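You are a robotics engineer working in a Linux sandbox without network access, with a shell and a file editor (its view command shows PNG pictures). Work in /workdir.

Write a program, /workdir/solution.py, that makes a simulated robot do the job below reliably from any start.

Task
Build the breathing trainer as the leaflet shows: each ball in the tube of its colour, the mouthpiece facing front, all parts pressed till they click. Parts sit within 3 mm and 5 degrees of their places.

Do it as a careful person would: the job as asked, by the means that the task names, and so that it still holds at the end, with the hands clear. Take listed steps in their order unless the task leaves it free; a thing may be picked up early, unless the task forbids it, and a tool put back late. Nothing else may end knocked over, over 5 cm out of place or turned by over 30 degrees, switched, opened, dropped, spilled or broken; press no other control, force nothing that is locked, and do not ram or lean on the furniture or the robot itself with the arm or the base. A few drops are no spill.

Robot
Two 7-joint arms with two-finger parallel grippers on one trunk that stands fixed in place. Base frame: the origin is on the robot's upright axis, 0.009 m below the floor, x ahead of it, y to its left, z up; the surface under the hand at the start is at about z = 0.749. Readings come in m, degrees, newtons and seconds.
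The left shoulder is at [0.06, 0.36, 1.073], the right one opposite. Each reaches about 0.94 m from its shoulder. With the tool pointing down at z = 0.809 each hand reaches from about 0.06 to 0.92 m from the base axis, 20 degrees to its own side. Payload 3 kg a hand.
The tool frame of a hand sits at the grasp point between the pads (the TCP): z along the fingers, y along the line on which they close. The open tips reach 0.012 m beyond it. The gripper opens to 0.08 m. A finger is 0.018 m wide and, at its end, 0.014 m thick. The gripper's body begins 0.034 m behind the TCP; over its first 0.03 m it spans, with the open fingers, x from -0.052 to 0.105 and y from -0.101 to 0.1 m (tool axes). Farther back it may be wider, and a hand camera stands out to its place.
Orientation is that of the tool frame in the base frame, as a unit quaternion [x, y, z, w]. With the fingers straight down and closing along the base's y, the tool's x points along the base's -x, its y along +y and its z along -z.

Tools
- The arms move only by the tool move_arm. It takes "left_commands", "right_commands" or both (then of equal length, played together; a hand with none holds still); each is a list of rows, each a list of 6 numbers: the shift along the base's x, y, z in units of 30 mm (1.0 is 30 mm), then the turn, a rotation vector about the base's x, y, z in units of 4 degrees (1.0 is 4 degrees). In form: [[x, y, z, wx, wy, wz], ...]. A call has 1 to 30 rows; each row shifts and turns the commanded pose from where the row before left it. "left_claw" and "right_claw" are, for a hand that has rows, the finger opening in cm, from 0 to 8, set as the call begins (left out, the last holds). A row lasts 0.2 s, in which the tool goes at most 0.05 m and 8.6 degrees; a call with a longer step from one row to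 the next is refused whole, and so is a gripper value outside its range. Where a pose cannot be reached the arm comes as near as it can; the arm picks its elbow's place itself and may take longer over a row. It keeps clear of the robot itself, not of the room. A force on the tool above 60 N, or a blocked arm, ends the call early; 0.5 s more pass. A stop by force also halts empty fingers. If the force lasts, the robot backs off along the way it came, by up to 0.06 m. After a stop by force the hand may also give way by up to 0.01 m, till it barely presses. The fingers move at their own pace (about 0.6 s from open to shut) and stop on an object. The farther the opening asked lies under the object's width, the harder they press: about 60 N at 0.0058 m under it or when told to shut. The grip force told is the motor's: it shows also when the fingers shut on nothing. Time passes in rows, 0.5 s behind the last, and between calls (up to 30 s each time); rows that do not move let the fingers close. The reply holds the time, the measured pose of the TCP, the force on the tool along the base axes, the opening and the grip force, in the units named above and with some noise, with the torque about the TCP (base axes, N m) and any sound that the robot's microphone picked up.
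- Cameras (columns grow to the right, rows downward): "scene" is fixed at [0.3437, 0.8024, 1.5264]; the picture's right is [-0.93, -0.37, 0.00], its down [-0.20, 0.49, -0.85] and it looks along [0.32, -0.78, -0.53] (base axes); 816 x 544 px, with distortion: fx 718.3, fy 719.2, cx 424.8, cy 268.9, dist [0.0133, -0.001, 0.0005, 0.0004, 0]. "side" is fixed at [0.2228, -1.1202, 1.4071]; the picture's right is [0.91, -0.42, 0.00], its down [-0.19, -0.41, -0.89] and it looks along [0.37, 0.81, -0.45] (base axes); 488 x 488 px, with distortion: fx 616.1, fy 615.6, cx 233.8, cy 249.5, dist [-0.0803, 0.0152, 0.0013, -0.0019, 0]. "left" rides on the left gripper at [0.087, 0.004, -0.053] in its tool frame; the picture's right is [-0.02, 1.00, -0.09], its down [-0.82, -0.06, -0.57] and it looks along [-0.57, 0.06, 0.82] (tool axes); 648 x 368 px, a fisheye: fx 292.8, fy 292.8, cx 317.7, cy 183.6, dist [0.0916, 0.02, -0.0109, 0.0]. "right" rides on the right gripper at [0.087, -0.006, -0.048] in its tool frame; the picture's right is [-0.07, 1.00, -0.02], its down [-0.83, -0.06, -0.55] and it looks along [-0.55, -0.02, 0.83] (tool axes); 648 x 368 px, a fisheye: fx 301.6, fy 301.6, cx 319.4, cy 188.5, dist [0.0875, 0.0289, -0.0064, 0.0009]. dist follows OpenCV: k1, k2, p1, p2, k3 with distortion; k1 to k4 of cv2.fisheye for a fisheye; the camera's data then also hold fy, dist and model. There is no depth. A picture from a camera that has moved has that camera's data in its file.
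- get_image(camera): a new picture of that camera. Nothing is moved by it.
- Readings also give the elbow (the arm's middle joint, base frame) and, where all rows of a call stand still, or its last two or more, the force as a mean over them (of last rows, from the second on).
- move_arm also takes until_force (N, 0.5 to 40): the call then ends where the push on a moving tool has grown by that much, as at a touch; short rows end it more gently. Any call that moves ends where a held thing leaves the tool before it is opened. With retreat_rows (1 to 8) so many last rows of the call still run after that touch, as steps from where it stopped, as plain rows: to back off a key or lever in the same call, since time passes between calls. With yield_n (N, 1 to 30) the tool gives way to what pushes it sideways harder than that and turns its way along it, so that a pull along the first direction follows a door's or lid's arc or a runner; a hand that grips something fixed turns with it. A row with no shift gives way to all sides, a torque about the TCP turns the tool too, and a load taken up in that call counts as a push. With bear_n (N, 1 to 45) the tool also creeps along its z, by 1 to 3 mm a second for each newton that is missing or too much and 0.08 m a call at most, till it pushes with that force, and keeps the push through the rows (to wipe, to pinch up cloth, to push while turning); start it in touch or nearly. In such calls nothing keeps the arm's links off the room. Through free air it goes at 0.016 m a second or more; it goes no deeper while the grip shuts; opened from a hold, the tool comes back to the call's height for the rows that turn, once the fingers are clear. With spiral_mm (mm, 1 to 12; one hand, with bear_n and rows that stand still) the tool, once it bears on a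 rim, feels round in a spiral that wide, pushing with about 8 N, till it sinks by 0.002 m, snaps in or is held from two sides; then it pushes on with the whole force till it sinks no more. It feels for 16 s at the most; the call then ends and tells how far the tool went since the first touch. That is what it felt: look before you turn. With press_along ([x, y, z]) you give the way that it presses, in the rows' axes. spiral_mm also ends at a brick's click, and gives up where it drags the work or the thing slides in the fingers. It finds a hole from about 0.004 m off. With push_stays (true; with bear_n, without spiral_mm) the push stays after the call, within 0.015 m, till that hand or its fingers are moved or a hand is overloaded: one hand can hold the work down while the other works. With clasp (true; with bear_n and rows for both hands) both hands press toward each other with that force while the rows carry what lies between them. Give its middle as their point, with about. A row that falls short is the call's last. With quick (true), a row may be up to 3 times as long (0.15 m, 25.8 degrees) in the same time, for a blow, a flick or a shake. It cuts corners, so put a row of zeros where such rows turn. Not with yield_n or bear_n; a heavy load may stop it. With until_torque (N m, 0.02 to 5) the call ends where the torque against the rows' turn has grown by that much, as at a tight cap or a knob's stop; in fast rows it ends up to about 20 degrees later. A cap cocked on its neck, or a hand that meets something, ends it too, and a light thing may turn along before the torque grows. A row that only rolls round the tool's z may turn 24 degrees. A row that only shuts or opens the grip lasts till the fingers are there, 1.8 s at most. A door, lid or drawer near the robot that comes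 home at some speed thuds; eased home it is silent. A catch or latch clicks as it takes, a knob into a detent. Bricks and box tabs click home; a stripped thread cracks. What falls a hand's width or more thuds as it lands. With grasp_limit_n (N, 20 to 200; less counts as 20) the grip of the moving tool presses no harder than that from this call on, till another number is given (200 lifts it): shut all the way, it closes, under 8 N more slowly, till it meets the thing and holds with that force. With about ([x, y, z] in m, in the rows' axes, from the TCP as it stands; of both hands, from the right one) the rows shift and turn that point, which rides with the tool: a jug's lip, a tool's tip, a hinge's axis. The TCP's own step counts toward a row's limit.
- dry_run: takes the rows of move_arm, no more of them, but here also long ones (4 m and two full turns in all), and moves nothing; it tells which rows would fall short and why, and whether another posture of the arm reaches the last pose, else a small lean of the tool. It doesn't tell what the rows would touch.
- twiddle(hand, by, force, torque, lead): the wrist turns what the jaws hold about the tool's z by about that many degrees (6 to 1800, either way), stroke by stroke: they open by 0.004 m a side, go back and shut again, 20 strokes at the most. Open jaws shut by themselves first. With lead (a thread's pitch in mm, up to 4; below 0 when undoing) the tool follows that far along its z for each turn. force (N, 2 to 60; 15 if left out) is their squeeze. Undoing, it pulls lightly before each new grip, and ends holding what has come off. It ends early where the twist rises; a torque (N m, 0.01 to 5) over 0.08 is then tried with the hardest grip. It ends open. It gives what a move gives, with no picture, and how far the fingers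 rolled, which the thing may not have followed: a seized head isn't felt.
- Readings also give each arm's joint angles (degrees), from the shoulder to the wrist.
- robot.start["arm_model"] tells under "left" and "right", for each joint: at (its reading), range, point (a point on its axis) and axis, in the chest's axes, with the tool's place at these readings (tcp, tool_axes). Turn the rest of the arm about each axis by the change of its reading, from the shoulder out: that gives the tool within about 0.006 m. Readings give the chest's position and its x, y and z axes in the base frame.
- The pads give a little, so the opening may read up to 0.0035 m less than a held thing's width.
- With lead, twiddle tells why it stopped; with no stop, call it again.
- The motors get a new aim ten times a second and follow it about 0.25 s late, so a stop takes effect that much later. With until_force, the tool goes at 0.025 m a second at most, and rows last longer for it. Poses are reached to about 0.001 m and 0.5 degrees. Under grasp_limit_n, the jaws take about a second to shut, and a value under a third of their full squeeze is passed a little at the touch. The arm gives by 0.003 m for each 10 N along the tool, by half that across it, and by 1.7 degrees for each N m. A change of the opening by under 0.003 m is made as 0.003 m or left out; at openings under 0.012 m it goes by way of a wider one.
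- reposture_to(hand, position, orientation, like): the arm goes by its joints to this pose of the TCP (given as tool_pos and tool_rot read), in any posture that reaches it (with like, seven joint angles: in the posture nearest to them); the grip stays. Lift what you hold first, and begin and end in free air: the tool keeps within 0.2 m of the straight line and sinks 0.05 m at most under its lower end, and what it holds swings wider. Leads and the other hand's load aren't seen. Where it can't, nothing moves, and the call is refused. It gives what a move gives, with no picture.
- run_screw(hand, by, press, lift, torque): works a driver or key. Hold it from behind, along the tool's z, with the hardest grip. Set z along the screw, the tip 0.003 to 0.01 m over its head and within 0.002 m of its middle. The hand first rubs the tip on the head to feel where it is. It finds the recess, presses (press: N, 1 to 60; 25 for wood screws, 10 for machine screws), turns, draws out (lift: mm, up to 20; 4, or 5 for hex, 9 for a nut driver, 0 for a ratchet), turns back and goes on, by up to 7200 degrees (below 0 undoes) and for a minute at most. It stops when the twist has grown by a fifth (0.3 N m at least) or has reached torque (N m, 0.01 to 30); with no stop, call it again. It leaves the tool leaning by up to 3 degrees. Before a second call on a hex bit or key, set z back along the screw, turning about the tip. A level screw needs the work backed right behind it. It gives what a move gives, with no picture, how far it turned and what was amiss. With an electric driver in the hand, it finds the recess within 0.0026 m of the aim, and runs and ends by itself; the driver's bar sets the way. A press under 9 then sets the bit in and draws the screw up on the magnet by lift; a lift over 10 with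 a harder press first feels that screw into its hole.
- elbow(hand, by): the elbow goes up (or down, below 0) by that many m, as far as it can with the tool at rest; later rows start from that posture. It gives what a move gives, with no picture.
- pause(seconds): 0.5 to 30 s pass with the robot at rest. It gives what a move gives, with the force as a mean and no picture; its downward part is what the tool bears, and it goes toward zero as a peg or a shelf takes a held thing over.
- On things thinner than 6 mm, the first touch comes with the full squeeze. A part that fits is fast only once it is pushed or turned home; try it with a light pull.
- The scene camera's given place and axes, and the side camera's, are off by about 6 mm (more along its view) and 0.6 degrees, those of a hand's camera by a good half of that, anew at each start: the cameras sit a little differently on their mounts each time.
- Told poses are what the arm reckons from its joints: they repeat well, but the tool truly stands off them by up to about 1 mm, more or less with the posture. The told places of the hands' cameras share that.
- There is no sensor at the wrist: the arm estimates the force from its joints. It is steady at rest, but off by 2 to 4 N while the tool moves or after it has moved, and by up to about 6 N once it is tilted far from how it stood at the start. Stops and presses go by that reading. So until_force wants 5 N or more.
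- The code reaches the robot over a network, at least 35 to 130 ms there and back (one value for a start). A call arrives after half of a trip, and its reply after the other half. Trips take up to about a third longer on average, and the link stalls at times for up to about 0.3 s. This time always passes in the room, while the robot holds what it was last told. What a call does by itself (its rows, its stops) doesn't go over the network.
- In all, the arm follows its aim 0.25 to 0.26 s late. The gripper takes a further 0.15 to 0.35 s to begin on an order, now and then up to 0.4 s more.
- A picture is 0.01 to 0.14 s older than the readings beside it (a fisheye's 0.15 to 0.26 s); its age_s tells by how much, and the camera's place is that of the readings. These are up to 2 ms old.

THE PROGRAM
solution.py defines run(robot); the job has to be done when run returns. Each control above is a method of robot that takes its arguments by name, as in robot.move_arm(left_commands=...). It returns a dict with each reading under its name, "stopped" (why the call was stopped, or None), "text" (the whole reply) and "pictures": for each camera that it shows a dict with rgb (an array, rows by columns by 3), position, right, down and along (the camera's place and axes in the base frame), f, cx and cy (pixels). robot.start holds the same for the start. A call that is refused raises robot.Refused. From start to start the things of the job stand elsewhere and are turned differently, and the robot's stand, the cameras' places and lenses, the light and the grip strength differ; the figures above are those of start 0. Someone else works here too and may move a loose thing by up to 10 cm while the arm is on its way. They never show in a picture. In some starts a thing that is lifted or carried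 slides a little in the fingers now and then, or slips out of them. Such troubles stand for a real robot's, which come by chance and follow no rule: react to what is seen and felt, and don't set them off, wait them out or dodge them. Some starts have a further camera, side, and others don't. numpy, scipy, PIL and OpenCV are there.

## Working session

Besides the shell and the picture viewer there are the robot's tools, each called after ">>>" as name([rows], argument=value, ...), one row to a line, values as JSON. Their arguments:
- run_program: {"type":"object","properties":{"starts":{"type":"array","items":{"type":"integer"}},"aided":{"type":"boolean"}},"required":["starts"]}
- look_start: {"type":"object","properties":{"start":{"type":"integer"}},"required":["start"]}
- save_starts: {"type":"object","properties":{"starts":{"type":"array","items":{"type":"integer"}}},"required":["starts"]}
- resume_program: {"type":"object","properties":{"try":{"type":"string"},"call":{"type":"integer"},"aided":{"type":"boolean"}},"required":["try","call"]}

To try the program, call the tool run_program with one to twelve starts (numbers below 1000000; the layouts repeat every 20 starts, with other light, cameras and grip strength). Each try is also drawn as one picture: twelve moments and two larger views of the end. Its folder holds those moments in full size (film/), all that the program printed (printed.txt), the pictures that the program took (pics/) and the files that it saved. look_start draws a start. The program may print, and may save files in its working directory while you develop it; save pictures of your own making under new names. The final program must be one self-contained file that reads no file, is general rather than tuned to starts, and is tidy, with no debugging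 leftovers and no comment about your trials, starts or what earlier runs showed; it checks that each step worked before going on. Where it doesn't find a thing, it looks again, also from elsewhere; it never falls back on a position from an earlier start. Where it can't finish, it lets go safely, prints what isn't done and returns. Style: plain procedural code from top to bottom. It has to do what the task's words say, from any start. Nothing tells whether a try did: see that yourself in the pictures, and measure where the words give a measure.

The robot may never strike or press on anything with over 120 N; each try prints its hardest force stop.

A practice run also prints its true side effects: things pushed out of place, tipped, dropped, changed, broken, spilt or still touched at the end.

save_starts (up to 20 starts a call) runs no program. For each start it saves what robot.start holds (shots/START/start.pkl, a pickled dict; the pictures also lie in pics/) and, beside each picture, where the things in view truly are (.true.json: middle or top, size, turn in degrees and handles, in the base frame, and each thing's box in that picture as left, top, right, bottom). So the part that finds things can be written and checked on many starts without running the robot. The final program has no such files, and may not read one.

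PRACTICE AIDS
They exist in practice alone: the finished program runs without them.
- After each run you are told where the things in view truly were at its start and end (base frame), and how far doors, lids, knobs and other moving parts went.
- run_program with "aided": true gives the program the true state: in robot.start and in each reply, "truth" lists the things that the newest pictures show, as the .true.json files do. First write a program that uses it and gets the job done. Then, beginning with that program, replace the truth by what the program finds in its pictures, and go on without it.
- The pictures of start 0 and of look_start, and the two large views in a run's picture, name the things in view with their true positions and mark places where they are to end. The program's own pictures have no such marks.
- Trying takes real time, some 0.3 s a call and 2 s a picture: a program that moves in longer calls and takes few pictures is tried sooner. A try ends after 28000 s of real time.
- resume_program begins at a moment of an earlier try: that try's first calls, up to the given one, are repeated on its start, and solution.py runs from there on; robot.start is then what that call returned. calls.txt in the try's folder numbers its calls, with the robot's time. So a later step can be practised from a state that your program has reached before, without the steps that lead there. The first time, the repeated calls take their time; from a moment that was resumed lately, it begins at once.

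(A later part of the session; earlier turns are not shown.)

```bash
cd /workdir && sed -n 420,900p solution.py
```

```text
    for camera in {view["camera"] for view in views}:
        seen = []
        for view in views:
            if view["camera"] == camera:
                pixels = project(job, view, points)
                column, row = pixels[in_picture(view, pixels)].astype(int).T
                seen.append(view["rgb"][row, column] + 1.0)
        seen = np.vstack(seen)
        level = np.median(seen.mean(1))
        usable = seen[seen.max(1) <= max(248, np.percentile(seen.max(1), 50))]
        tint = usable / usable.mean(1, keepdims=True)
        usual = np.median(tint[np.ptp(tint, axis=1) < 0.45], 0)
        job["gains"][camera] = (BENCH_COLOUR / (level * usual)).astype(np.float32)


def behind(planes, eye, points, margin):
    """Which points a convex body, grown by a margin, hides from an eye."""
    height, slope = planes[:, :3] @ eye + planes[:, 3] - margin, (points - eye) @ planes[:, :3].T
    cut = -height / np.where(np.abs(slope) < 1e-12, 1e-12, slope)
    return np.where(slope < 0, cut, 0).max(1, initial=0) < np.where(slope >= 0, cut, 1).min(1, initial=1)


def behind_hands(job, view, points):
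    eye, hidden = camera_pose(job, view)[:3, 3], np.zeros(len(points), bool)
    for hand, (tool, width) in view["hands"].items():
        start = unapply(tool, eye)
        way = unapply(tool, points) - start + 1e-12
        low, high = hand_boxes(job, hand, width)
        for k in range(FINGER_BOXES if hand == view["camera"] else len(low)):
            a, b = (low[k] - 0.001 - start) / way, (high[k] + 0.001 - start) / way
            hidden |= np.minimum(a, b).max(1, initial=0) < np.maximum(a, b).min(1, initial=1)
    return hidden


def behind_parts(job, view, points, but):
    eye, hidden = camera_pose(job, view)[:3, 3], np.zeros(len(points), bool)
    rays = unit(points - eye)
    for name, pose in job["poses"].items():
        if name != but and not (but == "base" and name in job["fitted"]):
            model = job["models"][name]
            near = np.linalg.norm(np.cross(rays, middle_of(job, name) - eye), axis=1) < model["radius"] + 0.002
            for planes in model["opaque"] if near.any() else []:
                hidden[near] |= behind(planes, unapply(pose, eye), unapply(pose, points[near]), 0.0005)
    return hidden


# ---------------------------------------------------------------- fitting outlines

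def outline(job, view, name, pose):
    """A part's visible strokes, about one to three pixels: their indices, points and weights."""
    model = job["models"][name]
    eye = unapply(pose, camera_pose(job, view)[:3, 3])
    front1, front2 = (np.sum((eye - model["at"]) * model[key], 1) > 0 for key in ("face1", "face2"))
    index = np.nonzero((front1 != front2) | (front1 & (model["kind"] != SMOOTH)))[0]
    sight = model["at"][index] - eye
    length = view["f"] * np.linalg.norm(np.cross(model["step"][index], sight), axis=1) / np.sum(sight ** 2, 1)
    index = index[np.diff(np.floor(np.cumsum(np.minimum(length / 2.5, 1.0))), prepend=0) > 0]
    index = index[in_picture(view, project(job, view, apply(pose, model["at"][index])), 4)]
    for planes in model["screens"]:
        index = index[~behind(planes, eye, model["at"][index], -0.00025)]
    points = apply(pose, model["at"][index])
    shown = ~(behind_hands(job, view, points) | behind_parts(job, view, points, name))
    return index[shown], points[shown], (front1 & front2 & (model["kind"] == CREASE))[index[shown]]


def find_edges(job, view, name, pose, reach):
    """Looks across each stroke of an outline for edges: their offsets (in pixels, or 0.6 mm if that is more)
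    and how likely each is."""
    model, eye = job["models"][name], camera_pose(job, view)[:3, 3]
    index, points, inner = outline(job, view, name, pose)
    if len(index) < 6:
        return None
    along = unit(model["step"][index] @ pose[:3, :3].T)
    across = unit(np.cross(along, points - eye))
    across *= np.where(np.sum(across * (model["outward"][index] @ pose[:3, :3].T), 1) < 0, -1, 1)[:, None]
    pixels, ahead, aside = project(job, view, np.array([points, points + 1e-4 * along, points + 1e-4 * across]))
    tangent = unit(ahead - pixels)
    normal = tangent[:, ::-1] * [1, -1]
    gain = np.sum(normal * (aside - pixels), 1) / 1e-4
    stride = np.maximum(1.0, 0.0006 * np.abs(gain))[:, None]
    normal, tangent = normal * np.sign(gain)[:, None] * stride, tangent * stride

    steps = np.arange(-reach - 2, reach + 2.1, 0.5)
    lines = pixels[:, None] + steps[:, None] * normal[:, None]
    profile = sum(colours_at(job, view, lines + k * tangent[:, None]) for k in (-1, 0, 1)) / 3
    slope = ndimage.gaussian_filter1d(profile / job["gains"][view["camera"]], 1.2, axis=1, order=1)
    slope = 2 * np.linalg.norm(slope, axis=2)
    before, here, after = slope[:, 3:-5], slope[:, 4:-4], slope[:, 5:-3]
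    offsets = steps[4:-4] + np.clip(0.25 * (before - after) / np.minimum(before - 2 * here + after, -1e-6), -0.3, 0.3)
    strength = ((here > before) & (here >= after)) * ramp(here / view["noise"], 2.0, 6.0)
    strength *= ramp(here / (ndimage.maximum_filter1d(slope, 11, axis=1)[:, 4:-4] + 1e-6), 0.15, 0.6)

    paint = model["paint"][index]
    match = paint_match(profile, paint)
    inside, outside = match[:, 1:-7], match[:, 7:-1]
    coloured = np.where(inner[:, None], 0.4 * inside * outside, np.maximum(inside - outside, 0.25 * inside)) + 0.02
    plain = 0.15 + 0.35 * np.maximum(inside, ramp(inside - outside, 0.0, 0.5))
    likely = strength * np.where((paint >= PAINT["white"])[:, None], plain, coloured)
    return {"points": points, "pull": across * np.abs(gain)[:, None] / stride, "offsets": offsets,
            "likely": likely, "paint": paint, "view": view}


def edges_in(job, views, name, pose, reach):
    return list(filter(None, (find_edges(job, view, name, pose, reach) for view in views)))


def strokes_shown(job, name, pose, views):
    return sum(len(outline(job, view, name, pose)[0]) for view in views)


def agreement(job, name, pose, views):
    """From 0 to 1, how much of an outline lies on fitting edges; each paint counts about alike."""
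    found = edges_in(job, views, name, pose, 3)
    if not found:
        return 0.0
    likely, offsets, paint = (np.concatenate([edges[key] for edges in found]) for key in ("likely", "offsets", "paint"))
    hits = (ramp(likely, 0.02, 0.25) * ramp(np.abs(offsets), 1.8, 0.6)).max(1)
    weight = np.bincount(paint)[paint] ** -0.5
    return float(np.sum(hits * weight) / (np.sum(weight) + 0.5))


def small_motion(x):
    return frame(turn(x[3:], 1.0), x[:3])


def motion_columns(edges, about):
    """Pixels that each stroke moves per unit of shift and turn in a frame's axes."""
    lever = np.radians(np.cross(edges["points"] - about[:3, 3], edges["pull"]))
    return np.hstack([edges["pull"] @ about[:3, :3], lever @ about[:3, :3]])


def solve_edges(found, columns, spread, so_far, reach):
    """The change that brings strokes onto their likeliest edges, held back by the prior's spread."""
    offsets, likely = (np.vstack([edges[key] for edges in found]) for key in ("offsets", "likely"))
    best = np.argsort(-likely, axis=1)[:, :4]
    offsets, likely = np.take_along_axis(offsets, best, 1), np.take_along_axis(likely, best, 1)
    change = np.zeros(len(spread))
    for blur in np.geomspace(0.6 * reach, max(0.5, 0.15 * reach), 8):
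        belief = likely * np.exp(-0.5 * ((offsets - (columns @ change)[:, None]) / blur) ** 2)
        belief /= belief.sum(1, keepdims=True) + 0.15
        normal = columns.T @ (columns * belief.sum(1)[:, None]) + np.diag(spread ** -2.0)
        change = np.linalg.solve(normal, columns.T @ (belief * offsets).sum(1) - so_far / spread ** 2)
    return change


def fit(job, name, guess, views, about, spread, reaches=(7, 4, 2)):
    """Refines a pose. spread: how far it may shift and turn in the frame about. Gives pose and agreement."""
    pose, total = guess, np.zeros(6)
    for reach in reaches:
        found = edges_in(job, views, name, pose, reach)
        if not found:
            return guess, 0.0
        columns = np.vstack([motion_columns(edges, about) for edges in found])
        total += solve_edges(found, columns, np.array(spread, float), total, reach)
        pose = about @ small_motion(total) @ np.linalg.inv(about) @ guess
    return pose, agreement(job, name, pose, views)


def fit_on_bench(job, name, guess, views, reaches=(7, 4, 2)):
    model = job["models"][name]
    rocks = model["type"] in ("mouthpiece", "filter") and abs(guess[2, 2]) < 0.97
    rise = 0.01 if model["type"] == "ball" else 0.002 if rocks else 0.0005
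    tilt = 20.0 if rocks else 0.05
    spin = 0.01 if model["round"] and abs(guess[2, 2]) > 0.97 else 20.0
    about = frame(position=apply(guess, model["middle"]))
    return fit(job, name, guess, views, about, (0.02, 0.02, rise, tilt, tilt, spin), reaches)


def calibrate(job, views, reaches, rise):
    """Fits the base, the kit's scale and the hand cameras' seats together. rise: the doubt in the bench's height."""
    seat = [0.002] * 3 + [0.2] * 3
    spread = np.array([0.02, 0.02, rise, 0.02, 0.02, 10.0, 0.05] + seat + seat)
    total = np.zeros(len(spread))
    for reach in reaches:
        pose = job["poses"]["base"]
        found = edges_in(job, views, "base", pose, reach)
        columns = np.vstack([np.hstack(
            [motion_columns(edges, pose), np.sum(edges["pull"] * (edges["points"] - pose[:3, 3]), 1)[:, None]]
            + [-motion_columns(edges, camera_pose(job, edges["view"])) * (edges["view"]["camera"] == hand)
               for hand in HANDS]) for edges in found])
        change = solve_edges(found, columns, spread, total, reach)
        total += change
        job["poses"]["base"] = pose @ small_motion(change[:6] * [1, 1, 1, 0, 0, 1])
        set_scale(job, job["scale"] * (1 + change[6]))
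        for hand, part in zip(HANDS, (change[7:13], change[13:])):
            job["mounts"][hand] = job["mounts"][hand] @ small_motion(part)
    job["bench"] = job["poses"]["base"][2, 3]


# ---------------------------------------------------------------- searching for parts

def paint_score(job, name, poses, views):
    """For each pose, how well the pictures show the part's paints where it would have them."""
    scores = []
    for points, normals, paint in job["models"][name]["patches"]:
        placed = points @ poses[:, :3, :3].transpose(0, 2, 1) + poses[:, None, :3, 3]
        facing = normals @ poses[:, :3, :3].transpose(0, 2, 1)
        good, seen = np.full(len(poses), 0.3), 1.0
        for view in views:
            pixels = project(job, view, placed)
            toward = np.sum(facing * unit(camera_pose(job, view)[:3, 3] - placed), -1)
            shown = in_picture(view, pixels) & (toward > 0.15)
            good = good + np.sum(shown * paint_match(colours_at(job, view, pixels), PAINT[paint]), 1)
            seen = seen + shown.sum(1)
        scores.append(good / seen)
    return np.mean(scores, 0)


def plan_view(job, view, height):
    """A picture laid on a level plane, and which cells of it the camera saw."""
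    points = grid_at(height)
    pixels = project(job, view, points)
    coarse = points[::3, ::3]
    hidden = behind_hands(job, view, coarse.reshape(-1, 3)).reshape(coarse.shape[:2])
    hidden = np.kron(hidden, np.ones((3, 3), bool))[:GRID.shape[0], :GRID.shape[1]]
    return colours_at(job, view, pixels), in_picture(view, pixels) & ~hidden


def paint_spots(job, views, paint, height, radius):
    """The places at a height where most pictures show a blot of a paint, each with its strength."""
    total, seen = 0.0, 0.5
    for view in views:
        colours, shown = plan_view(job, view, height)
        match = paint_match(colours, PAINT[paint]) * (colours.min(2) ** 2 if paint == "white" else 1)
        total, seen = total + shown * match, seen + shown
    share = total / seen
    blot = cv2.GaussianBlur(share, (0, 0), 0.7 * radius / CELL) - cv2.GaussianBlur(share, (0, 0), 1.4 * radius / CELL)
    peaks = (blot == ndimage.maximum_filter(blot, int(2 * radius / CELL) + 1)) & (blot > max(0.003, 0.08 * blot.max()))
    return best_first(zip(blot[peaks], grid_at(height)[peaks]))[:40]


def beacon_spots(job, name, views, height, near):
    """Blots that may be a part's: near a place if one is given, in reach, and not on another part."""
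    paint, _, radius = job["models"][name]["beacon"]
    found = [(strength, spot) for strength, spot in paint_spots(job, views, paint, height, radius)
             if (near is None or np.linalg.norm((spot - near)[:2]) < 0.2) and reach_to(job, spot) < 0.95
             and (name == "base" or all(gap_to(job, other, spot) > 0 for other in job["poses"] if other != name))]
    return found[:10 if paint == "white" else 5]


def base_spots(job, views, places):
    """Spots round some places where the base's paints fit best; what stands on the base shifts its blot."""
    steps, found = np.arange(-0.105, 0.106, 0.015), []
    shifts = np.array(list(product(steps, steps, [0.0])))
    for place in places:
        close, floor = best_views(job, views, place, 3), np.append(place[:2], job["bench"])
        scores = np.max([paint_score(job, "base", shifted([frame(turn(UP, yaw), floor)] * len(shifts), shifts), close)
                         for yaw in range(0, 360, 15)], 0)
        found += zip(scores, place + shifts)
    return best_first(found)[:3]


def best_views(job, views, point, count):
    """Near pictures of a point from unlike directions."""
    points = point[None]
    views = [view for view in views
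             if in_picture(view, project(job, view, point), 15) and not behind_hands(job, view, points)[0]]
    sights = [camera_pose(job, view)[:3, 3] - point for view in views]
    costs, chosen = np.array([np.linalg.norm(sight) / view["f"] for sight, view in zip(sights, views)]), []
    for _ in range(min(count, len(views))):
        k = costs.argmin()
        chosen.append(views[k])
        costs *= 1 + 0.6 * ramp(angle_between(np.array(sights), sights[k]), 35, 5)
        costs[k] = np.inf
    return chosen


def guesses_at(job, name, rest, spot, views):
    """The likeliest few poses of a part that rests in one way with its beacon near a spot."""
    model = job["models"][name]
    _, beacon, radius = model["beacon"]
    views = best_views(job, views, spot, 4)
    if not views:
        return []
    yaws = [0] if model["round"] and abs(rest[2]) > 0.97 else range(0, 360, 10)
    steps = np.linspace(-1, 1, 3 if radius < 0.022 and len(yaws) > 1 else 5) * min(0.3 * radius, 0.009)
    jitter = np.array([(x, y, 0) for x in steps for y in steps])
    poses = []
    for yaw in yaws:
        rotation = turn(UP, yaw) @ swing(rest, UP)
        poses.append(shifted([frame(rotation, spot - rotation @ beacon)] * len(jitter), jitter))
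    scores = paint_score(job, name, np.vstack(poses), views).reshape(len(yaws), -1)
    best = scores.max(1)
    peaks = np.nonzero(best == ndimage.maximum_filter1d(best, 5, mode="wrap"))[0]
    return [(best[k], poses[k][scores[k].argmax()], views) for k in peaks[np.argsort(-best[peaks])[:3]]]


def rated(job, name, guess, views, tumbled=False):
    """A guess fitted to the pictures, and its merit: how well outline and paints agree with them."""
    model = job["models"][name]
    reaches = (14, 9, 6, 4, 2) if tumbled or model["type"] in ("base", "top") else (7, 4, 2)
    if tumbled:
        spread = (0.02, 0.02, 0.02, 20.0, 20.0, 0.01 if model["round"] else 20.0)
        pose, agreed = fit(job, name, guess, views, guess @ frame(position=model["middle"]), spread, reaches)
    else:
        pose, agreed = fit_on_bench(job, name, guess, views, reaches)
    beside = [shifted(pose, 0.02 * way) for way in (0, EX, -EX, EY, -EY)]
    painted = paint_score(job, name, np.array(beside), views)
    if model["type"] == "ball":
        agreed *= ramp(painted[1:].mean(), 0.7, 0.25)  # not part of a larger thing of its colour
    return agreed * (0.5 + 0.5 * ramp(painted[0], 0.15, 0.45)) - 0.04 * tumbled, pose


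def search(job, name, views, near=None):
    """Looks for a part that stands or lies on the bench. Gives merits and poses, the likeliest first."""
    model, guesses, spots = job["models"][name], [], {}
    for rest in model["rests"]:
        height = apply(resting(job, name, swing(rest, UP), (0, 0)), model["beacon"][1])[2] + 0.005 * ("ball" in name)
        level = round((height - job["bench"]) / 0.02)
        if level not in spots:
            spots[level] = beacon_spots(job, name, views, height, near)
        if name == "base":
            spots[level] += base_spots(job, views, [spot for _, spot in spots[level][:2]] + [near] * (near is not None))
        for _, spot in spots[level]:
            guesses += guesses_at(job, name, rest, np.append(spot[:2], height), views)
    upright, others = ([guess for guess in best_first(guesses) if (guess[1][2, 2] > 0.97) == wanted]
                       for wanted in (True, False))
    return best_first(rated(job, name, pose, close) for _, pose, close in upright[:8] + others[:10])


def search_tumbled(job, name, views, near):
    """Looks near a place for a part that leans on something or lies on top of it."""
    spots = best_first(spot for lift in (0.012, 0.022, 0.034, 0.048, 0.065, 0.085, 0.105, 0.135)
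                       for spot in beacon_spots(job, name, views, job["bench"] + lift, near))
    turns = ([0], range(0, 181, 12)) if job["models"][name]["round"] else (range(0, 360, 45), range(15, 180, 25))
    rests = [UP] if "ball" in name else [turn(UP, yaw) @ turn(EY, tilt) @ UP for yaw, tilt in product(*turns)]
    guesses = [guess for _, spot in spots[:5] for rest in rests for guess in guesses_at(job, name, rest, spot, views)]
    return best_first(rated(job, name, pose, close, True) for _, pose, close in best_first(guesses)[:24])


# ---------------------------------------------------------------- arm kinematics

def read_arm(start, hand):
    arm = {key: np.array(value, float) for key, value in start["arm_model"][hand].items()}
    chest = frame(np.array(start["chest axes"]).T, start["chest position"])
    arm["point"] = apply(chest, arm["point"])
    arm["axis"] = unit(arm["axis"] @ chest[:3, :3].T)
    arm["tool"] = chest @ frame(arm["tool_axes"].T, arm["tcp"])
    arm["low"], arm["high"] = arm["range"][:, 0] + 4.0, arm["range"][:, 1] - 4.0
    arm["low"][3] = 32.0  # the elbow is stretched here
    return arm


def forward(arm, joints):
    """Tool poses, joint axes and joint points for rows of joint angles."""
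    rotation, offset = np.tile(np.eye(3), (len(joints), 1, 1)), np.zeros((len(joints), 3))
    axes, points = [], []
    for axis, point, angle in zip(arm["axis"], arm["point"], np.radians(joints - arm["at"]).T):
        axes.append(rotation @ axis)
        points.append(rotation @ point + offset)
        cross, angle = np.cross(np.eye(3), axis), angle[:, None, None]
        rotation = rotation @ (np.eye(3) + np.sin(angle) * cross + (1 - np.cos(angle)) * (cross @ cross))
        offset = points[-1] - rotation @ point
    moved = np.tile(np.eye(4), (len(joints), 1, 1))
    moved[:, :3, :3], moved[:, :3, 3] = rotation, offset
    return moved @ arm["tool"], np.stack(axes, 1), np.stack(points, 1)


def lean_of(tools):
    return angle_between(-UP, tools[..., :3, 2])


def yaw_of(tools):
    """The turn about the vertical that is left when a tool's lean is taken back."""
    lean = unit(np.cross(-UP, tools[..., :3, 2])) * lean_of(tools)[..., None]
    return heading(-(turn(lean, -1.0) @ tools[..., :3, :3])[..., 0])


def tool_rotation(yaw, pitch=0.0):
    """Fingers down and the camera looking toward yaw; pitch swings the fingers that way."""
    return turn(UP, yaw) @ turn(EY, -pitch) @ FINGERS_DOWN


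def shoulder_to_wrist(arm, tools):
    return tools[..., :3, 3] - 0.207 * tools[..., :3, 2] - arm["point"][0]


def reach_to(job, points):
    """How far points are from the nearer shoulder, seen from above."""
    return np.min([np.linalg.norm((points - arm["point"][0])[..., :2], axis=-1) for arm in job["arms"].values()], 0)


def inverse(job, hand, tools):
    """Elbow-up joint angles for tool poses, and each posture's strain (inf where out of reach)."""
    arm, tools = job["arms"][hand], np.reshape(tools, (-1, 4, 4))
    joints, strain = np.tile([0.0, 30, 0, 95, 0, 55, 0], (len(tools), 1)), np.full(len(tools), np.inf)
    near = np.linalg.norm(shoulder_to_wrist(arm, tools), axis=1) < 0.81
    if not near.any():
        return joints, strain
    goal, q = tools[near], joints[near]
    bearing = heading(shoulder_to_wrist(arm, goal))
    q[:, 0] = -SIDE[hand] * bearing
    q[:, 6] = wrap(SIDE[hand] * (yaw_of(goal) - bearing) + 45) - 45
    for k in range(36):
        q = np.clip(q, arm["low"], arm["high"])
        now, axes, points = forward(arm, q)
        twist = Rotation.from_matrix(goal[:, :3, :3] @ now[:, :3, :3].transpose(0, 2, 1)).as_rotvec()
        error = np.hstack([goal[:, :3, 3] - now[:, :3, 3], 0.3 * twist])
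        columns = np.concatenate([np.cross(axes, now[:, None, :3, 3] - points), 0.3 * axes], 2)
        pull = (columns @ error[..., None])[..., 0]
        free = ~(((q <= arm["low"]) & (pull < 0)) | ((q >= arm["high"]) & (pull > 0)))
        columns = columns * free[..., None]
        rows = columns.transpose(0, 2, 1)
        relax = -np.radians(q) * [0, 0, 0.3, 0, 0.1, 0, 0] * (k < 20)
        wanted = error[..., None] - rows @ relax[..., None]
        step = relax + (columns @ np.linalg.solve(rows @ columns + 2e-4 * np.eye(6), wanted))[..., 0]
        q = q + np.degrees(step / np.maximum(1, np.abs(step).max(1, keepdims=True) / 0.35))
    room = np.minimum(q - arm["low"], arm["high"] - q)
    effort = (ramp(room, 25, 0) ** 2).sum(1) + ramp(np.abs(q[:, 4]), 60, 150) + ramp(np.abs(q[:, 2]), 40, 90)
    reached = (np.linalg.norm(error, axis=1) < 0.0008) & (points[:, 3, 2] > arm["point"][0, 2] - 0.09)
    joints[near], strain[near] = q, np.where(reached, effort, np.inf)
    return joints, strain


# ---------------------------------------------------------------- robot calls

def call(job, control, **arguments):
    """Uses a control, and keeps track of the readings, of clicks and of what the hands hold."""
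    reply = getattr(job["robot"], control)(**arguments)
    job["reading"] = dict(job["reading"], **reply)
    job["clicked"] |= any(sound in str(reply.get("heard")) for sound in ("snap", "click"))
    for hand, hold in job["held"].items():
        job["poses"][hold["name"]] = tool_pose(job, hand) @ hold["pose"]
    return reply


def tool_pose(job, hand):
    reading = job["reading"]
    return frame(Rotation.from_quat(reading[hand + "_tool_rot"]).as_matrix(), reading[hand + "_tool_pos"])


def joint_angles(job, hand):
    return np.array(job["reading"][hand + "_joint angles"])


def opening(job, hand):
    return job["reading"][hand + "_grip_width"]


def force_on(job, hand):
    """The force on a tool, less what was read just before it last felt its way down."""
    return job["reading"][hand + "_ft_force"] - job["idle"]


def rows_along(start, path, pace):
    rows = []
    for goal in path:
        way, twist = (goal - start)[:3, 3], twist_between(start, goal)
        count = int(max(np.linalg.norm(way) / pace, np.linalg.norm(twist) / 8.0)) + 1
        rows += [(np.append(way / 0.03, twist / 4.0) / count).tolist()] * count
        start = goal
    return rows


def move(job, hand, path, pace=0.03, **options):
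    """Moves the tool through poses. Tells whether it got through without a stop."""
    rows = rows_along(tool_pose(job, hand), path, pace)
    for first in range(0, len(rows), 30):
        if call(job, "move_arm", **{hand + "_commands": rows[first:first + 30]}, **options)["stopped"]:
            return False
    return True


def in_reach(job, hand, path):
    """Asks the arm whether it can follow a path from its present posture."""
    path = [path[k] for k in np.unique(np.linspace(0, len(path) - 1, 30).round().astype(int))]
    rows = [np.append((b - a)[:3, 3] / 0.03, twist_between(a, b) / 4.0).tolist()
            for a, b in zip([tool_pose(job, hand)] + path, path)]
    return "fall short" not in call(job, "dry_run", **{hand + "_commands": rows})["text"]


def set_fingers(job, hand, width, **options):
    centimetres = float(np.clip(100 * width, 0.0, 8.0))
    call(job, "move_arm", **{hand + "_commands": [[0.0] * 6], hand + "_claw": centimetres}, **options)


def take_picture(job, camera):
    call(job, "pause", seconds=0.8)  # a picture is older than the readings beside it
    return make_view(job, camera, call(job, "get_image", camera=camera)["pictures"][camera])
```

```bash
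cd /workdir && cat src/p9_build.py
```

```text
# ---------------------------------------------------------------- building

# Where fingertips press on a part that stands in its seat, and how far they are open (mm).
PRESS_SPOTS = {"tube": (0, 0, TUBE_LENGTH, 14), "top": (0, -3, 18, 30),
               "filter": (0, 0, FILTER_HEIGHT, 13), "mouthpiece": (0, -1, 19, 26)}


def work_places(job):
    """Poses of the base that face the robot in reach of both hands: cost, pose and the parts in the way."""
    skins = {name: thinned(apply(pose, job["models"][name]["skin"]), 0.008)
             for name, pose in job["poses"].items() if name != "base"}
    skins["clutter"] = job["clutter"][np.abs(job["clutter"][:, 1]) < 0.35]
    poses = [frame(turn(UP, yaw), (x, y, job["bench"]))
             for x, y, yaw in product(np.arange(0.58, 0.75, 0.015), np.arange(-0.15, 0.151, 0.015), (-90, -105, -75))]
    places = []
    for pose in [job["poses"]["base"]] + poses:
        cost = np.sum(((pose[:2, 3] - (0.64, 0.0)) / (0.07, 0.1)) ** 2) + (wrap(heading(pose[:3, 0]) + 90) / 25) ** 2
        cost += 10 * ramp(within_bench(job, apply(pose, job["models"]["base"]["corners"])).min(), 0.0, -0.04)
        blocking = []
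        for name, skin in skins.items():
            x, y, _ = unapply(pose, skin).T / job["scale"]
            if ((np.abs(x) < 0.085) & (np.abs(y) < 0.071)).any():
                blocking.append(name)
                cost += 100 if name == "clutter" else 4 if "ball" in name else 1.3
            elif ((np.abs(x) < 0.105) & (np.abs(y + 0.025) < 0.115)).any():
                cost += 0.4
        places.append((cost - 0.7 * (not places), pose, blocking if places else []))
    return sorted(places, key=lambda place: place[0])


def bring_base(job):
    """Makes room and carries the base by its post to where both hands can work on it."""
    for _ in range(8):
        _, pose, blocking = work_places(job)[0]
        if pose is job["poses"]["base"]:
            return
        if "clutter" not in blocking and any(move_aside(job, name, work_area(job, pose)) for name in blocking):
            continue
        views = locate(job, "base")
        goals = [(cost, pose) for cost, pose, blocking in work_places(job) if not blocking][:12]
        if goals[0][1] is job["poses"]["base"] or relocate(job, "base", goals, views):
            locate(job, "base")
            return
        if not relocate(job, "base", spare_places(job, "base", job["poses"]["base"], np.zeros((0, 3))), views):
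            make_room(job, "base")


def make_room(job, name):
    """Moves away the nearest loose part that can be moved, or else the trainer."""
    skin = thinned(apply(job["poses"][name], job["models"][name]["skin"]), 0.008)
    gaps = {other: gap_to(job, other, skin).min() for other in job["poses"] if other not in [name, "base"] + job["fitted"]}
    keep_free = np.vstack([work_area(job, job["poses"]["base"]), middle_of(job, name) + lathe([(0.05, 0), (0.12, 0)])])
    if any(move_aside(job, other, keep_free) for other in sorted(gaps, key=gaps.get) if gaps[other] < 0.12):
        return
    if name == "base" or not slide_trainer(job, name):
        raise Setback("there is no way to get at the %s" % name)


def release_pose(job, name):
    """Where the hand lets go of a part: in its seat, or for a ball in its tube's mouth."""
    seat, depth = seat_of(job, name)
    return (shifted(seat, (depth - 0.001) * UP), 0.004) if "ball" in name else (seat, depth)


def check_base(job, hand, views):
    """Follows the base in pictures; where they don't show it well, the other hand looks."""
    pose, agreed = fit_on_bench(job, "base", job["poses"]["base"], views, (14, 8, 4, 2))
    if agreed < 0.45 or strokes_shown(job, "base", pose, views) < 120:
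        aim = apply(job["poses"]["base"], 0.03 * UP)
        views = views + peek(job, OTHER[hand], aim)
        agreed, pose = best_first([rated(job, "base", pose, views)] + search(job, "base", views, aim))[0]
    if agreed < 0.42:
        raise Setback("the base is no longer where it was")
    set_pose(job, "base", pose)


def line_up(job, hand, name, doubt):
    """Brings a held part just over its seat, measuring both on the way. Gives the tool pose that seats it."""
    for attempt in range(3):
        goal, depth = release_pose(job, name)
        cost, planned = placing(job, hand, [(0.0, goal)])
        if not np.isfinite(cost):
            raise Setback("the %s can't be brought to its seat as it is held" % name)
        in_front = -0.02 * goal[:3, 1] * (name in ("filter", "mouthpiece"))
        travel(job, hand, overhead(job, hand, shifted(planned, in_front + (depth + 0.03) * UP), 0.0)[0])
        check_base(job, hand, check_hold(job, hand, doubt and not attempt))
        goal, in_hand = release_pose(job, name)[0], job["held"][hand]["pose"]
        if job["models"][name]["round"]:
            rotation = (planned @ in_hand)[:3, :3]
            goal[:3, :3] = swing(rotation[:, 2], UP) @ rotation
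        tool = above_floor(job, name, goal, (goal @ np.linalg.inv(in_hand))[None], opening(job, hand))[0][0]
        if np.abs(planned - tool)[:3, :3].max() < 0.06 and np.abs(planned - tool)[:3, 3].max() < 0.006:
            steer(job, hand, shifted(tool, (depth + 0.02) * UP), until_force=8)
            steer(job, hand, shifted(tool, (depth + 0.006) * UP), until_force=8)
            return tool
    raise Setback("the %s could not be lined up with its seat" % name)


def insert(job, hand, name):
    """Pushes a held part into its seat, as hard as the grip allows, and lets go."""
    for attempt in range(3):
        tool = line_up(job, hand, name, attempt > 0)
        depth = release_pose(job, name)[1]
        feel_down(job, hand, tool)
        if "ball" in name:
            return let_go(job, hand, 0.009)
        inside = tool[2, 3] + depth - 0.005
        if tool_pose(job, hand)[2, 3] > inside:
            press(job, hand, 20 + 6 * attempt, inside - 0.001)
        if tool_pose(job, hand)[2, 3] < inside or job["clicked"]:
            press(job, hand, min(HARDEST_PRESS, job["reading"][hand + "_grasp_force"]), tool[2, 3] - 0.0035)
            return let_go(job, hand)
        steer(job, hand, shifted(tool_pose(job, hand), (depth + 0.01) * UP), pace=0.005)
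    raise Setback("the %s does not go into its seat" % name)


def press_home(job, name, pose):
    """Presses a part that stands in its seat with the fingertips; the mouthpiece astride its elbow."""
    *spot, width = np.array(PRESS_SPOTS[job["models"][name]["type"]]) * job["scale"] / 1000
    yaws = heading(pose[:3, 1]) + np.array((0, 180) if name == "mouthpiece" else ANY_TURN)
    cost, hand, tool = fingertip_pose(job, [apply(pose, spot)], width, obstacles(job, name), range(-35, 36, 10), yaws)
    if not np.isfinite(cost):
        raise Setback("there is no room to press the %s" % name)
    if touch(job, hand, tool, width, 0.005):
        if name == "mouthpiece":
            nudge(job, hand, 0.003 * UP)
            set_fingers(job, hand, 0.0, grasp_limit_n=200)
        press(job, hand, HARDEST_PRESS, tool[2, 3] - 0.012)
        set_fingers(job, hand, width + 0.006 * (name == "mouthpiece"))
    back_off(job, hand)


def ball_shows(job, name, views):
    """Whether a ball's hue shows through its tube, just over the deck."""
    points = apply(seat_of(job, name)[0], sphere(3, 6) * job["scale"] / 1000)
    seen = np.array([np.median(colours_at(job, view, project(job, view, points[None])), 1) for view in views], np.float32)
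    hue, saturation, _ = cv2.cvtColor(seen, cv2.COLOR_RGB2HSV)[:, 0].T
    return bool(np.any((np.abs(wrap(hue - PAINTS[name.split()[0]][0])) < 28) & (saturation > 0.15)))


def seen_in_seat(job, name):
    """The pose in which a part is seen to stand in its seat, or None."""
    views = view_trainer(job, name)
    seat, depth = seat_of(job, name)
    if "ball" in name:
        return seat if ball_shows(job, name, views) else None
    spread = (0.0005, 0.0005, 0.005, 3.0, 3.0, 0.01 if job["models"][name]["round"] else 10.0)
    guesses = [seat @ frame(turn(UP, yaw), rise * UP)
               for yaw in (range(-60, 61, 15) if name == "mouthpiece" else [0]) for rise in (0.0, 0.004, 0.008)]
    agreed, pose = best_first(fit(job, name, guess, views, seat, spread, (10, 7, 4, 2))[::-1] for guess in guesses)[0]
    x, y, z = unapply(seat, pose[:3, 3])
    return pose if agreed > 0.35 and np.hypot(x, y) < 0.004 and -0.003 < z < depth else None


def view_trainer(job, name):
    """Pictures of a part's seat from the front."""
    for _ in range(2):
        base = job["poses"]["base"]
        aim = (middle_of(job, name) + apply(base, 0.03 * UP)) / 2
        views = look(job, aim, 2, 0.21, side=-3 * base[:3, 1])
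        pose, agreed = fit_on_bench(job, "base", base, views, (14, 8, 4, 2))
        if agreed > 0.45:
            set_pose(job, "base", pose)
            break
        locate(job, "base")
    return views


def face_front(job, name, pose):
    """Turns a seated part till it is seen to face front; a push keeps the base from turning along."""
    for _ in range(4):
        if pose is None:
            break
        seat = seat_of(job, name)[0]
        askew = wrap(heading(pose[:3, 0]) - heading(seat[:3, 0]))
        if abs(askew) < 2.5:
            return
        job["poses"][name] = pose
        hand = grip_in_place(job, name, seat)
        push = min(30.0, 0.8 * job["reading"][hand + "_grasp_force"])
        press(job, hand, push, tool_pose(job, hand)[2, 3] - 0.004, -askew)
        let_go(job, hand)
        pose = seen_in_seat(job, name)
    raise Setback("the %s is not seen to face front" % name)


def fetch(job, name):
    """Gets a part into a hand, by a grasp with which it can be seated. Gives that hand."""
    may_hand_over = job["models"][name]["type"] not in ("ball", "mouthpiece")
    for attempt in range(6):
        views = locate(job, name)
        route = plan_route(job, name, [(0.0, release_pose(job, name)[0])], may_hand_over, True)
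        if route:
            return get_hold(job, name, route, views)
        if attempt == 3:
            make_room(job, "base")
        elif not (stand_up(job, name, views) or move_aside(job, name, work_area(job, job["poses"]["base"]))):
            make_room(job, name)
    raise Setback("no grasp brings the %s to its seat" % name)


def fit_part(job, name):
    """Fetches a part, seats it and checks that it is home."""
    before = [other for other in job["fitted"] if other != name]
    if name not in job["fitted"]:
        insert(job, fetch(job, name), name)
    set_fitted(job, before, [name])
    pose = seen_in_seat(job, name)
    for _ in range(2):
        if pose is not None and not job["clicked"] and "ball" not in name:
            press_home(job, name, pose)
            pose = seen_in_seat(job, name)
    if not job["clicked"] and pose is None:
        set_fitted(job, before)
        raise Setback("the %s is not in its seat" % name)
    if not job["clicked"] and pose[2, 3] > job["poses"][name][2, 3] + 0.0025:
        raise Setback("the %s does not go home" % name)
    if name == "mouthpiece":
        face_front(job, name, pose)
    if not job["clicked"] and "ball" not in name:
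        print("The %s sits in its place and was pressed hard, but no click was heard." % name)
    set_fitted(job, before + [name])


def persist(job, step, *arguments):
    """Tries a step till it works. Tells whether it did."""
    for attempt in range(9):
        try:
            if attempt or job["held"]:
                free_hands(job)
            if attempt and step is fit_part:
                locate(job, "base")
            step(job, *arguments)
            return True
        except Exception as trouble:
            print("Setback: %s." % trouble)
    return False


def leave(job):
    """Takes the hands off the work; what can't be set down in a good place is lowered where it is."""
    if not persist(job, free_hands):
        for hand in list(job["held"]):
            feel_down(job, hand, shifted(tool_pose(job, hand), -0.3 * UP))
            set_fingers(job, hand, job["held"].pop(hand)["width"] + PLAY)
        persist(job, free_hands)


def start_job(robot):
    """All that the program knows; the bench's height and the kit's scale are first guesses."""
    job = {"robot": robot, "reading": robot.start, "clicked": False, "idle": np.zeros(3), "misses": [],
           "bench": 0.745, "order": COLOURS, "shapes": kit_shapes(COLOURS), "poses": {}, "held": {}, "fitted": [],
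           "gains": {}, "lenses": {}, "clutter": np.zeros((1, 3)), "dice": np.random.default_rng(0),
           "arms": {hand: read_arm(robot.start, hand) for hand in HANDS},
           "mounts": {hand: np.eye(4) for hand in HANDS}}
    for hand in HANDS:
        camera = make_view(job, hand, robot.start["pictures"][hand])["told"]
        job["lenses"][hand] = np.linalg.inv(tool_pose(job, hand)) @ camera
    set_scale(job, 1.0)
    return job


def run(robot):
    job = start_job(robot)
    ready = persist(job, survey)
    if ready:
        persist(job, bring_base)
    left, middle, right = job["order"]
    to_do = [colour + kind for kind in (" tube", " ball") for colour in (middle, left, right)]
    to_do += ["top", "filter", "mouthpiece"]
    while ready and to_do and persist(job, fit_part, to_do[0]):
        to_do.pop(0)
    leave(job)
    print("Not done: " + ", ".join(to_do) + "." if to_do else "The breathing trainer is built.")
```

```bash
cd /workdir && cat src/p6_find.py
```

```text
# ---------------------------------------------------------------- looking

STATIONS = (((0.54, 0.44, 1.03), -10), ((0.55, 0.16, 1.03), -10), ((0.69, 0.09, 1.02), 2), ((0.70, 0.34, 1.02), 0))
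SURE = {"base": 0.5, "top": 0.55, "tube": 0.51, "ball": 0.6, "filter": 0.5, "mouthpiece": 0.55}  # merits


def viewpoints(job, hand, point, distance):
    """Free tool poses from which a hand's camera sees a point: poses, directions to the camera and costs."""
    lens, tools, costs = job["lenses"][hand], [], []
    for yaw in range(0, 360, 20):
        for pitch in range(-30, 46, 15):
            rotation = tool_rotation(yaw, pitch)
            for aside, stretch in ((0, 1), (0, 1.35), (-0.4, 1), (0.4, 1), (0, 1.8)):
                target = apply(lens, unit([aside, -0.05, 1]) * distance * stretch)
                tools.append(frame(rotation, point - rotation @ target))
                costs.append(abs(aside) + 1.5 * (stretch - 1) + abs(pitch) / 150)
    tools, boxes = np.array(tools), hand_boxes(job, hand, 0.08)
    joints, strain = inverse(job, hand, tools)
    costs = np.where(lowest_point(boxes, tools) > job["bench"] + 0.05, strain + costs, np.inf)
    tools, joints, costs = (values[np.isfinite(costs)] for values in (tools, joints, costs))
    sights, free = unit((tools @ lens)[:, :3, 3] - point), np.ones(len(tools), bool)
    for weight, points in [(0.7, obstacles(job))] + [(3.0, arm_points(job, holder)) for holder in job["held"]]:
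        points = thinned(points, 0.01)
        gaps = np.minimum(clearance(boxes, tools, points, 0.045), arm_clearance(job, hand, joints, points))
        free &= gaps > 0.025
        costs += weight * ramp(gaps, 0.045, 0.0)
        around = points[np.abs(np.linalg.norm(points - point, axis=1) - 0.14) < 0.08] - point
        costs += weight * (unit(around) @ sights.T > np.cos(np.radians(10))).any(0)
    costs += np.abs(angle_between(sights, UP) - 35) / 40
    return tools[free], sights[free], costs[free]


def look(job, point, count, distance=0.2, hands=HANDS, side=(0.0, 0.0, 0.0)):
    """Pictures of a point from unlike directions, best from one side, by the hand that gets the best ones."""
    tours = []
    for hand in hands:
        tools, sights, costs = viewpoints(job, hand, point, distance)
        costs, chosen = costs - sights @ side, []
        total = 2 * np.linalg.norm(tool_pose(job, hand)[:3, 3] - point)
        for _ in range(count if len(tools) else 0):
            chosen.append(costs.argmin())
            total += costs.min()
            costs = costs + 1.5 * ramp(angle_between(sights, sights[chosen[-1]]), 55, 0)
        if chosen:
            rolls = inverse(job, hand, tools[chosen])[0][:, 6]
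            order = np.argsort(rolls * np.sign(rolls.mean() - joint_angles(job, hand)[6]))
            tours.append((total, hand, tools[chosen][order]))
    if not tours:
        return []
    _, hand, tools = cheapest(*tours)
    park(job, OTHER[hand])
    views = []
    for tool in tools:
        travel(job, hand, tool)
        if opening(job, hand) < 0.07:
            set_fingers(job, hand, 0.08)
        views.append(take_picture(job, hand))
    return views


def peek(job, hand, point, across=(0.0, 0.0, 0.0)):
    """Up to two pictures of a point, best across a direction, past the other arm, which stays where it is."""
    tools, sights, costs = viewpoints(job, hand, point, 0.22)
    costs, views = costs - sights @ (SIDE[hand] * EY - UP) + 3 * (sights @ across) ** 2, []
    set_fingers(job, hand, 0.08)
    for _ in range(min(10, len(tools))):
        k = costs.argmin()
        costs += 1.5 * ramp(angle_between(sights, sights[k]), 55, 0)
        way = [tool_pose(job, hand)] + way_to(job, hand, tools[k])
        if in_reach(job, hand, way + [tools[k]]):
            follow(job, hand, way, tools[k])
            views.append(take_picture(job, hand))
            move(job, hand, way[::-1], 0.04)
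        if len(views) == 2:
            break
    return views


def sweep(job, offsets):
    """Pictures of the whole bench from above: at each station, one for each offset."""
    groups = []
    for hand in HANDS:
        park(job, OTHER[hand])
        for station, pitch in STATIONS:
            groups.append([])
            for offset in offsets:
                travel(job, hand, frame(tool_rotation(0, pitch), np.add(station, offset) * [1, SIDE[hand], 1]))
                groups[-1].append(take_picture(job, hand))
    return groups


def inspect(job, name, lead):
    """Looks closely where a part may be, and follows it if it shows nearby. Gives merit, pose and pictures."""
    model = job["models"][name]
    for _ in range(3):
        set_pose(job, name, lead)
        aim = middle_of(job, name) - 0.03 * UP * (name == "base")
        views = look(job, aim, 2, 0.23 if name == "base" else 0.18)
        found = best_first([rated(job, name, lead, views)] + search(job, name, views, aim))
        if found[0][0] < SURE[model["type"]]:
            views += look(job, aim, 2, 0.27, side=2 * UP)
            found = best_first([rated(job, name, found[0][1], views)] + search(job, name, views, aim)
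                               + (search_tumbled(job, name, views, aim) if name != "base" else []))
        merit, lead = found[0]
        if merit < 0.25 or np.linalg.norm(apply(lead, model["middle"]) - middle_of(job, name)) < 0.03:
            break
    return merit, lead, views


def leads_to(job, name, last):
    """Poses at which a part may be: where it was last, then what ever wider looks suggest."""
    middle = job["models"][name]["middle"]
    if last is not None:
        yield last
    for wide in (False, True, True) if last is not None else (True, True):
        job["poses"] = {other: pose for other, pose in job["poses"].items() if other != name or name == "base"}
        if wide:
            views = sum(sweep(job, [job["dice"].uniform((-0.06, -0.06, 0), (0.02, 0.06, 0.02))]), [])
        else:
            views = look(job, np.append(last[:2, 3], job["bench"]), 4, 0.3)
        tried = []
        for merit, pose in search(job, name, views):
            place = apply(pose, middle)
            if merit > 0.3 and len(tried) < 2 and all(np.linalg.norm(place - other) > 0.05 for other in tried):
                tried.append(place)
                yield pose


def locate(job, name):
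    """Finds a part that stands or lies loose. Gives the pictures that show it."""
    sure, last = SURE[job["models"][name]["type"]], job["poses"].get(name)
    best = (sure - 0.08, last, [])
    for lead in leads_to(job, name, last):
        best = best_first([best, inspect(job, name, lead)])[0]
        if best[0] > sure - 0.04:
            break
    if best[1] is not None:
        set_pose(job, name, best[1])
    if not best[2]:
        raise Setback("the %s is not to be seen" % name)
    clear_clutter(job, name)
    return best[2]


# ---------------------------------------------------------------- surveying the bench

def crowded(points, count, radius):
    return points[cKDTree(points).query(points, count + 1)[0][:, -1] < radius]


def clutter_near(job, name, margin):
    near = np.linalg.norm(job["clutter"] - middle_of(job, name), axis=1) < job["models"][name]["radius"] + margin
    near[near] = gap_to(job, name, job["clutter"][near]) < margin
    return near


def clear_clutter(job, name):
    """Takes a part's own points out of the clutter."""
    job["clutter"] = job["clutter"][~clutter_near(job, name, 0.009)]


def map_clutter(job, clouds):
    """Keeps the stereo points that are on no part as obstacles, and the outline of the bench's proven area."""
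    clouds = [cloud[(cloud[:, 2] > job["bench"] + 0.007) & (cloud[:, 0] > 0.42)] for cloud in clouds]
    points = np.vstack(clouds)
    witnesses = sum(cKDTree(cloud).query(points)[0] < 0.006 for cloud in clouds)
    job["clutter"] = thinned(np.vstack([points[witnesses > 1]] + [crowded(cloud, 6, 0.012) for cloud in clouds]), 0.004)
    for name in job["poses"]:
        clear_clutter(job, name)
    tops = crowded(crowded(job["clutter"], 4, 0.012), 14, 0.025) - 0.004 * UP
    columns = np.vstack([tops - depth * UP for depth in np.arange(0, 0.3, 0.012)])
    job["clutter"] = np.vstack([thinned(columns[columns[:, 2] > job["bench"]], 0.006), np.zeros(3)])
    feet = obstacles(job)
    job["area"] = ConvexHull(feet[np.abs(feet[:, 2] - job["bench"] - 0.02) < 0.01, :2]).equations


def within_bench(job, points):
    """How far points lie inside the area on which things were seen to stand."""
    return -(points[..., :2] @ job["area"][:, :2].T + job["area"][:, 2]).max(-1)


def free_spots(job, points, radius, count, near):
    """Places on the bench in easy reach, with room of about a radius to some points."""
    spots = grid_at(job["bench"])[::3, ::3].reshape(-1, 3)
    room = cKDTree(points[:, :2]).query(spots[:, :2])[0] - radius
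    reach = reach_to(job, spots)
    costs = 2 * ramp(room, 0.05, 0) + 2 * ramp(reach, 0.64, 0.8) + 2 * np.linalg.norm(spots - near, axis=1)
    costs[(room < 0.008) | (reach > 0.8) | (within_bench(job, spots) < radius)] = np.inf
    chosen = []
    while len(chosen) < count and np.isfinite(costs.min()):
        chosen.append((costs.min(), spots[costs.argmin()]))
        costs[np.linalg.norm(spots - chosen[-1][1], axis=1) < 0.06] = np.inf
    return chosen


def feel_bench(job):
    """Measures the bench's height with a fingertip. Tells whether that worked."""
    for _, spot in free_spots(job, obstacles(job), 0.03, 8, np.array([0.62, 0.0, job["bench"]])):
        cost, hand, tool = fingertip_pose(job, [spot], 0.0, obstacles(job), (0,))
        if np.isfinite(cost):
            touched = touch(job, hand, tool, 0.0, 0.015)
            height = tool_pose(job, hand)[2, 3] - FINGER_TIP
            steer(job, hand, shifted(tool, 0.05 * UP))
            if touched and abs(height - job["bench"]) < 0.008:
                job["bench"] = height
                return True
    return False


def socket_colours(job, views):
    """The order of the colours of the base's rings."""
    rings = np.array([circle(18.3, DECK, x, ROW_Y) for x in (-PITCH, 0, PITCH)]) * job["scale"] / 1000
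    seen = np.hstack([colours_at(job, view, project(job, view, apply(job["poses"]["base"], rings))) for view in views])
    match = {colour: paint_match(seen, PAINT[colour]).mean(1) for colour in COLOURS}
    return max(permutations(COLOURS), key=lambda order: sum(match[colour][k] for k, colour in enumerate(order)))


def calibrate_on_base(job, rise):
    """Calibrates with pictures of the base from all round, near and far, during which it stood still."""
    mounts, scale, bench = dict(job["mounts"]), job["scale"], job["bench"]
    for _ in range(3):
        aim = apply(job["poses"]["base"], 0.03 * UP)
        views = sum((look(job, aim, count, distance, [hand])
                     for hand in HANDS for count, distance in ((2, 0.34), (3, 0.2))), [])
        for _, pose in search(job, "base", views[-5:])[:1]:
            set_pose(job, "base", shifted(pose, (bench - pose[2, 3]) * UP))
            calibrate(job, views, (12, 10, 7, 4, 3, 2, 2), rise)
        if min(agreement(job, "base", job["poses"]["base"], [view]) for view in views) > 0.42:
            return views
        job.update(mounts=dict(mounts), bench=bench)
        set_scale(job, scale)
        locate(job, "base")
    return locate(job, "base")


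def map_bench(job, groups):
    """Notes the parts and the clutter that groups of pictures show."""
    views = [group[0] for group in groups]
    job["poses"] = {}
    for name in job["models"]:
        for merit, pose in search(job, name, views)[:1]:
            if merit > 0.3 or name == "base":
                set_pose(job, name, pose)
    map_clutter(job, [apply(camera_pose(job, group[0]), stereo_points(job, group)) for group in groups])


def survey(job):
    """Maps the bench, finds the parts, and measures the kit, the bench's height and the cameras' seats."""
    groups = sweep(job, [(0, 0, 0), (-0.04, 0, 0), (0, 0.04, 0)])
    views = [group[0] for group in groups]
    balance_colours(job, views)
    found = search(job, "base", views)
    if not found:
        raise Setback("the base is not to be seen")
    job["poses"] = {"base": found[0][1]}
    calibrate(job, views, (8, 8, 6, 4, 3), 0.02)
    map_bench(job, groups)
    close = calibrate_on_base(job, 1e-6 if feel_bench(job) else 0.02)
    job["order"] = socket_colours(job, close)
    job["shapes"] = kit_shapes(job["order"])
    set_scale(job, job["scale"])
    base = job["poses"]["base"]
    map_bench(job, groups)
    set_pose(job, "base", base)
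```

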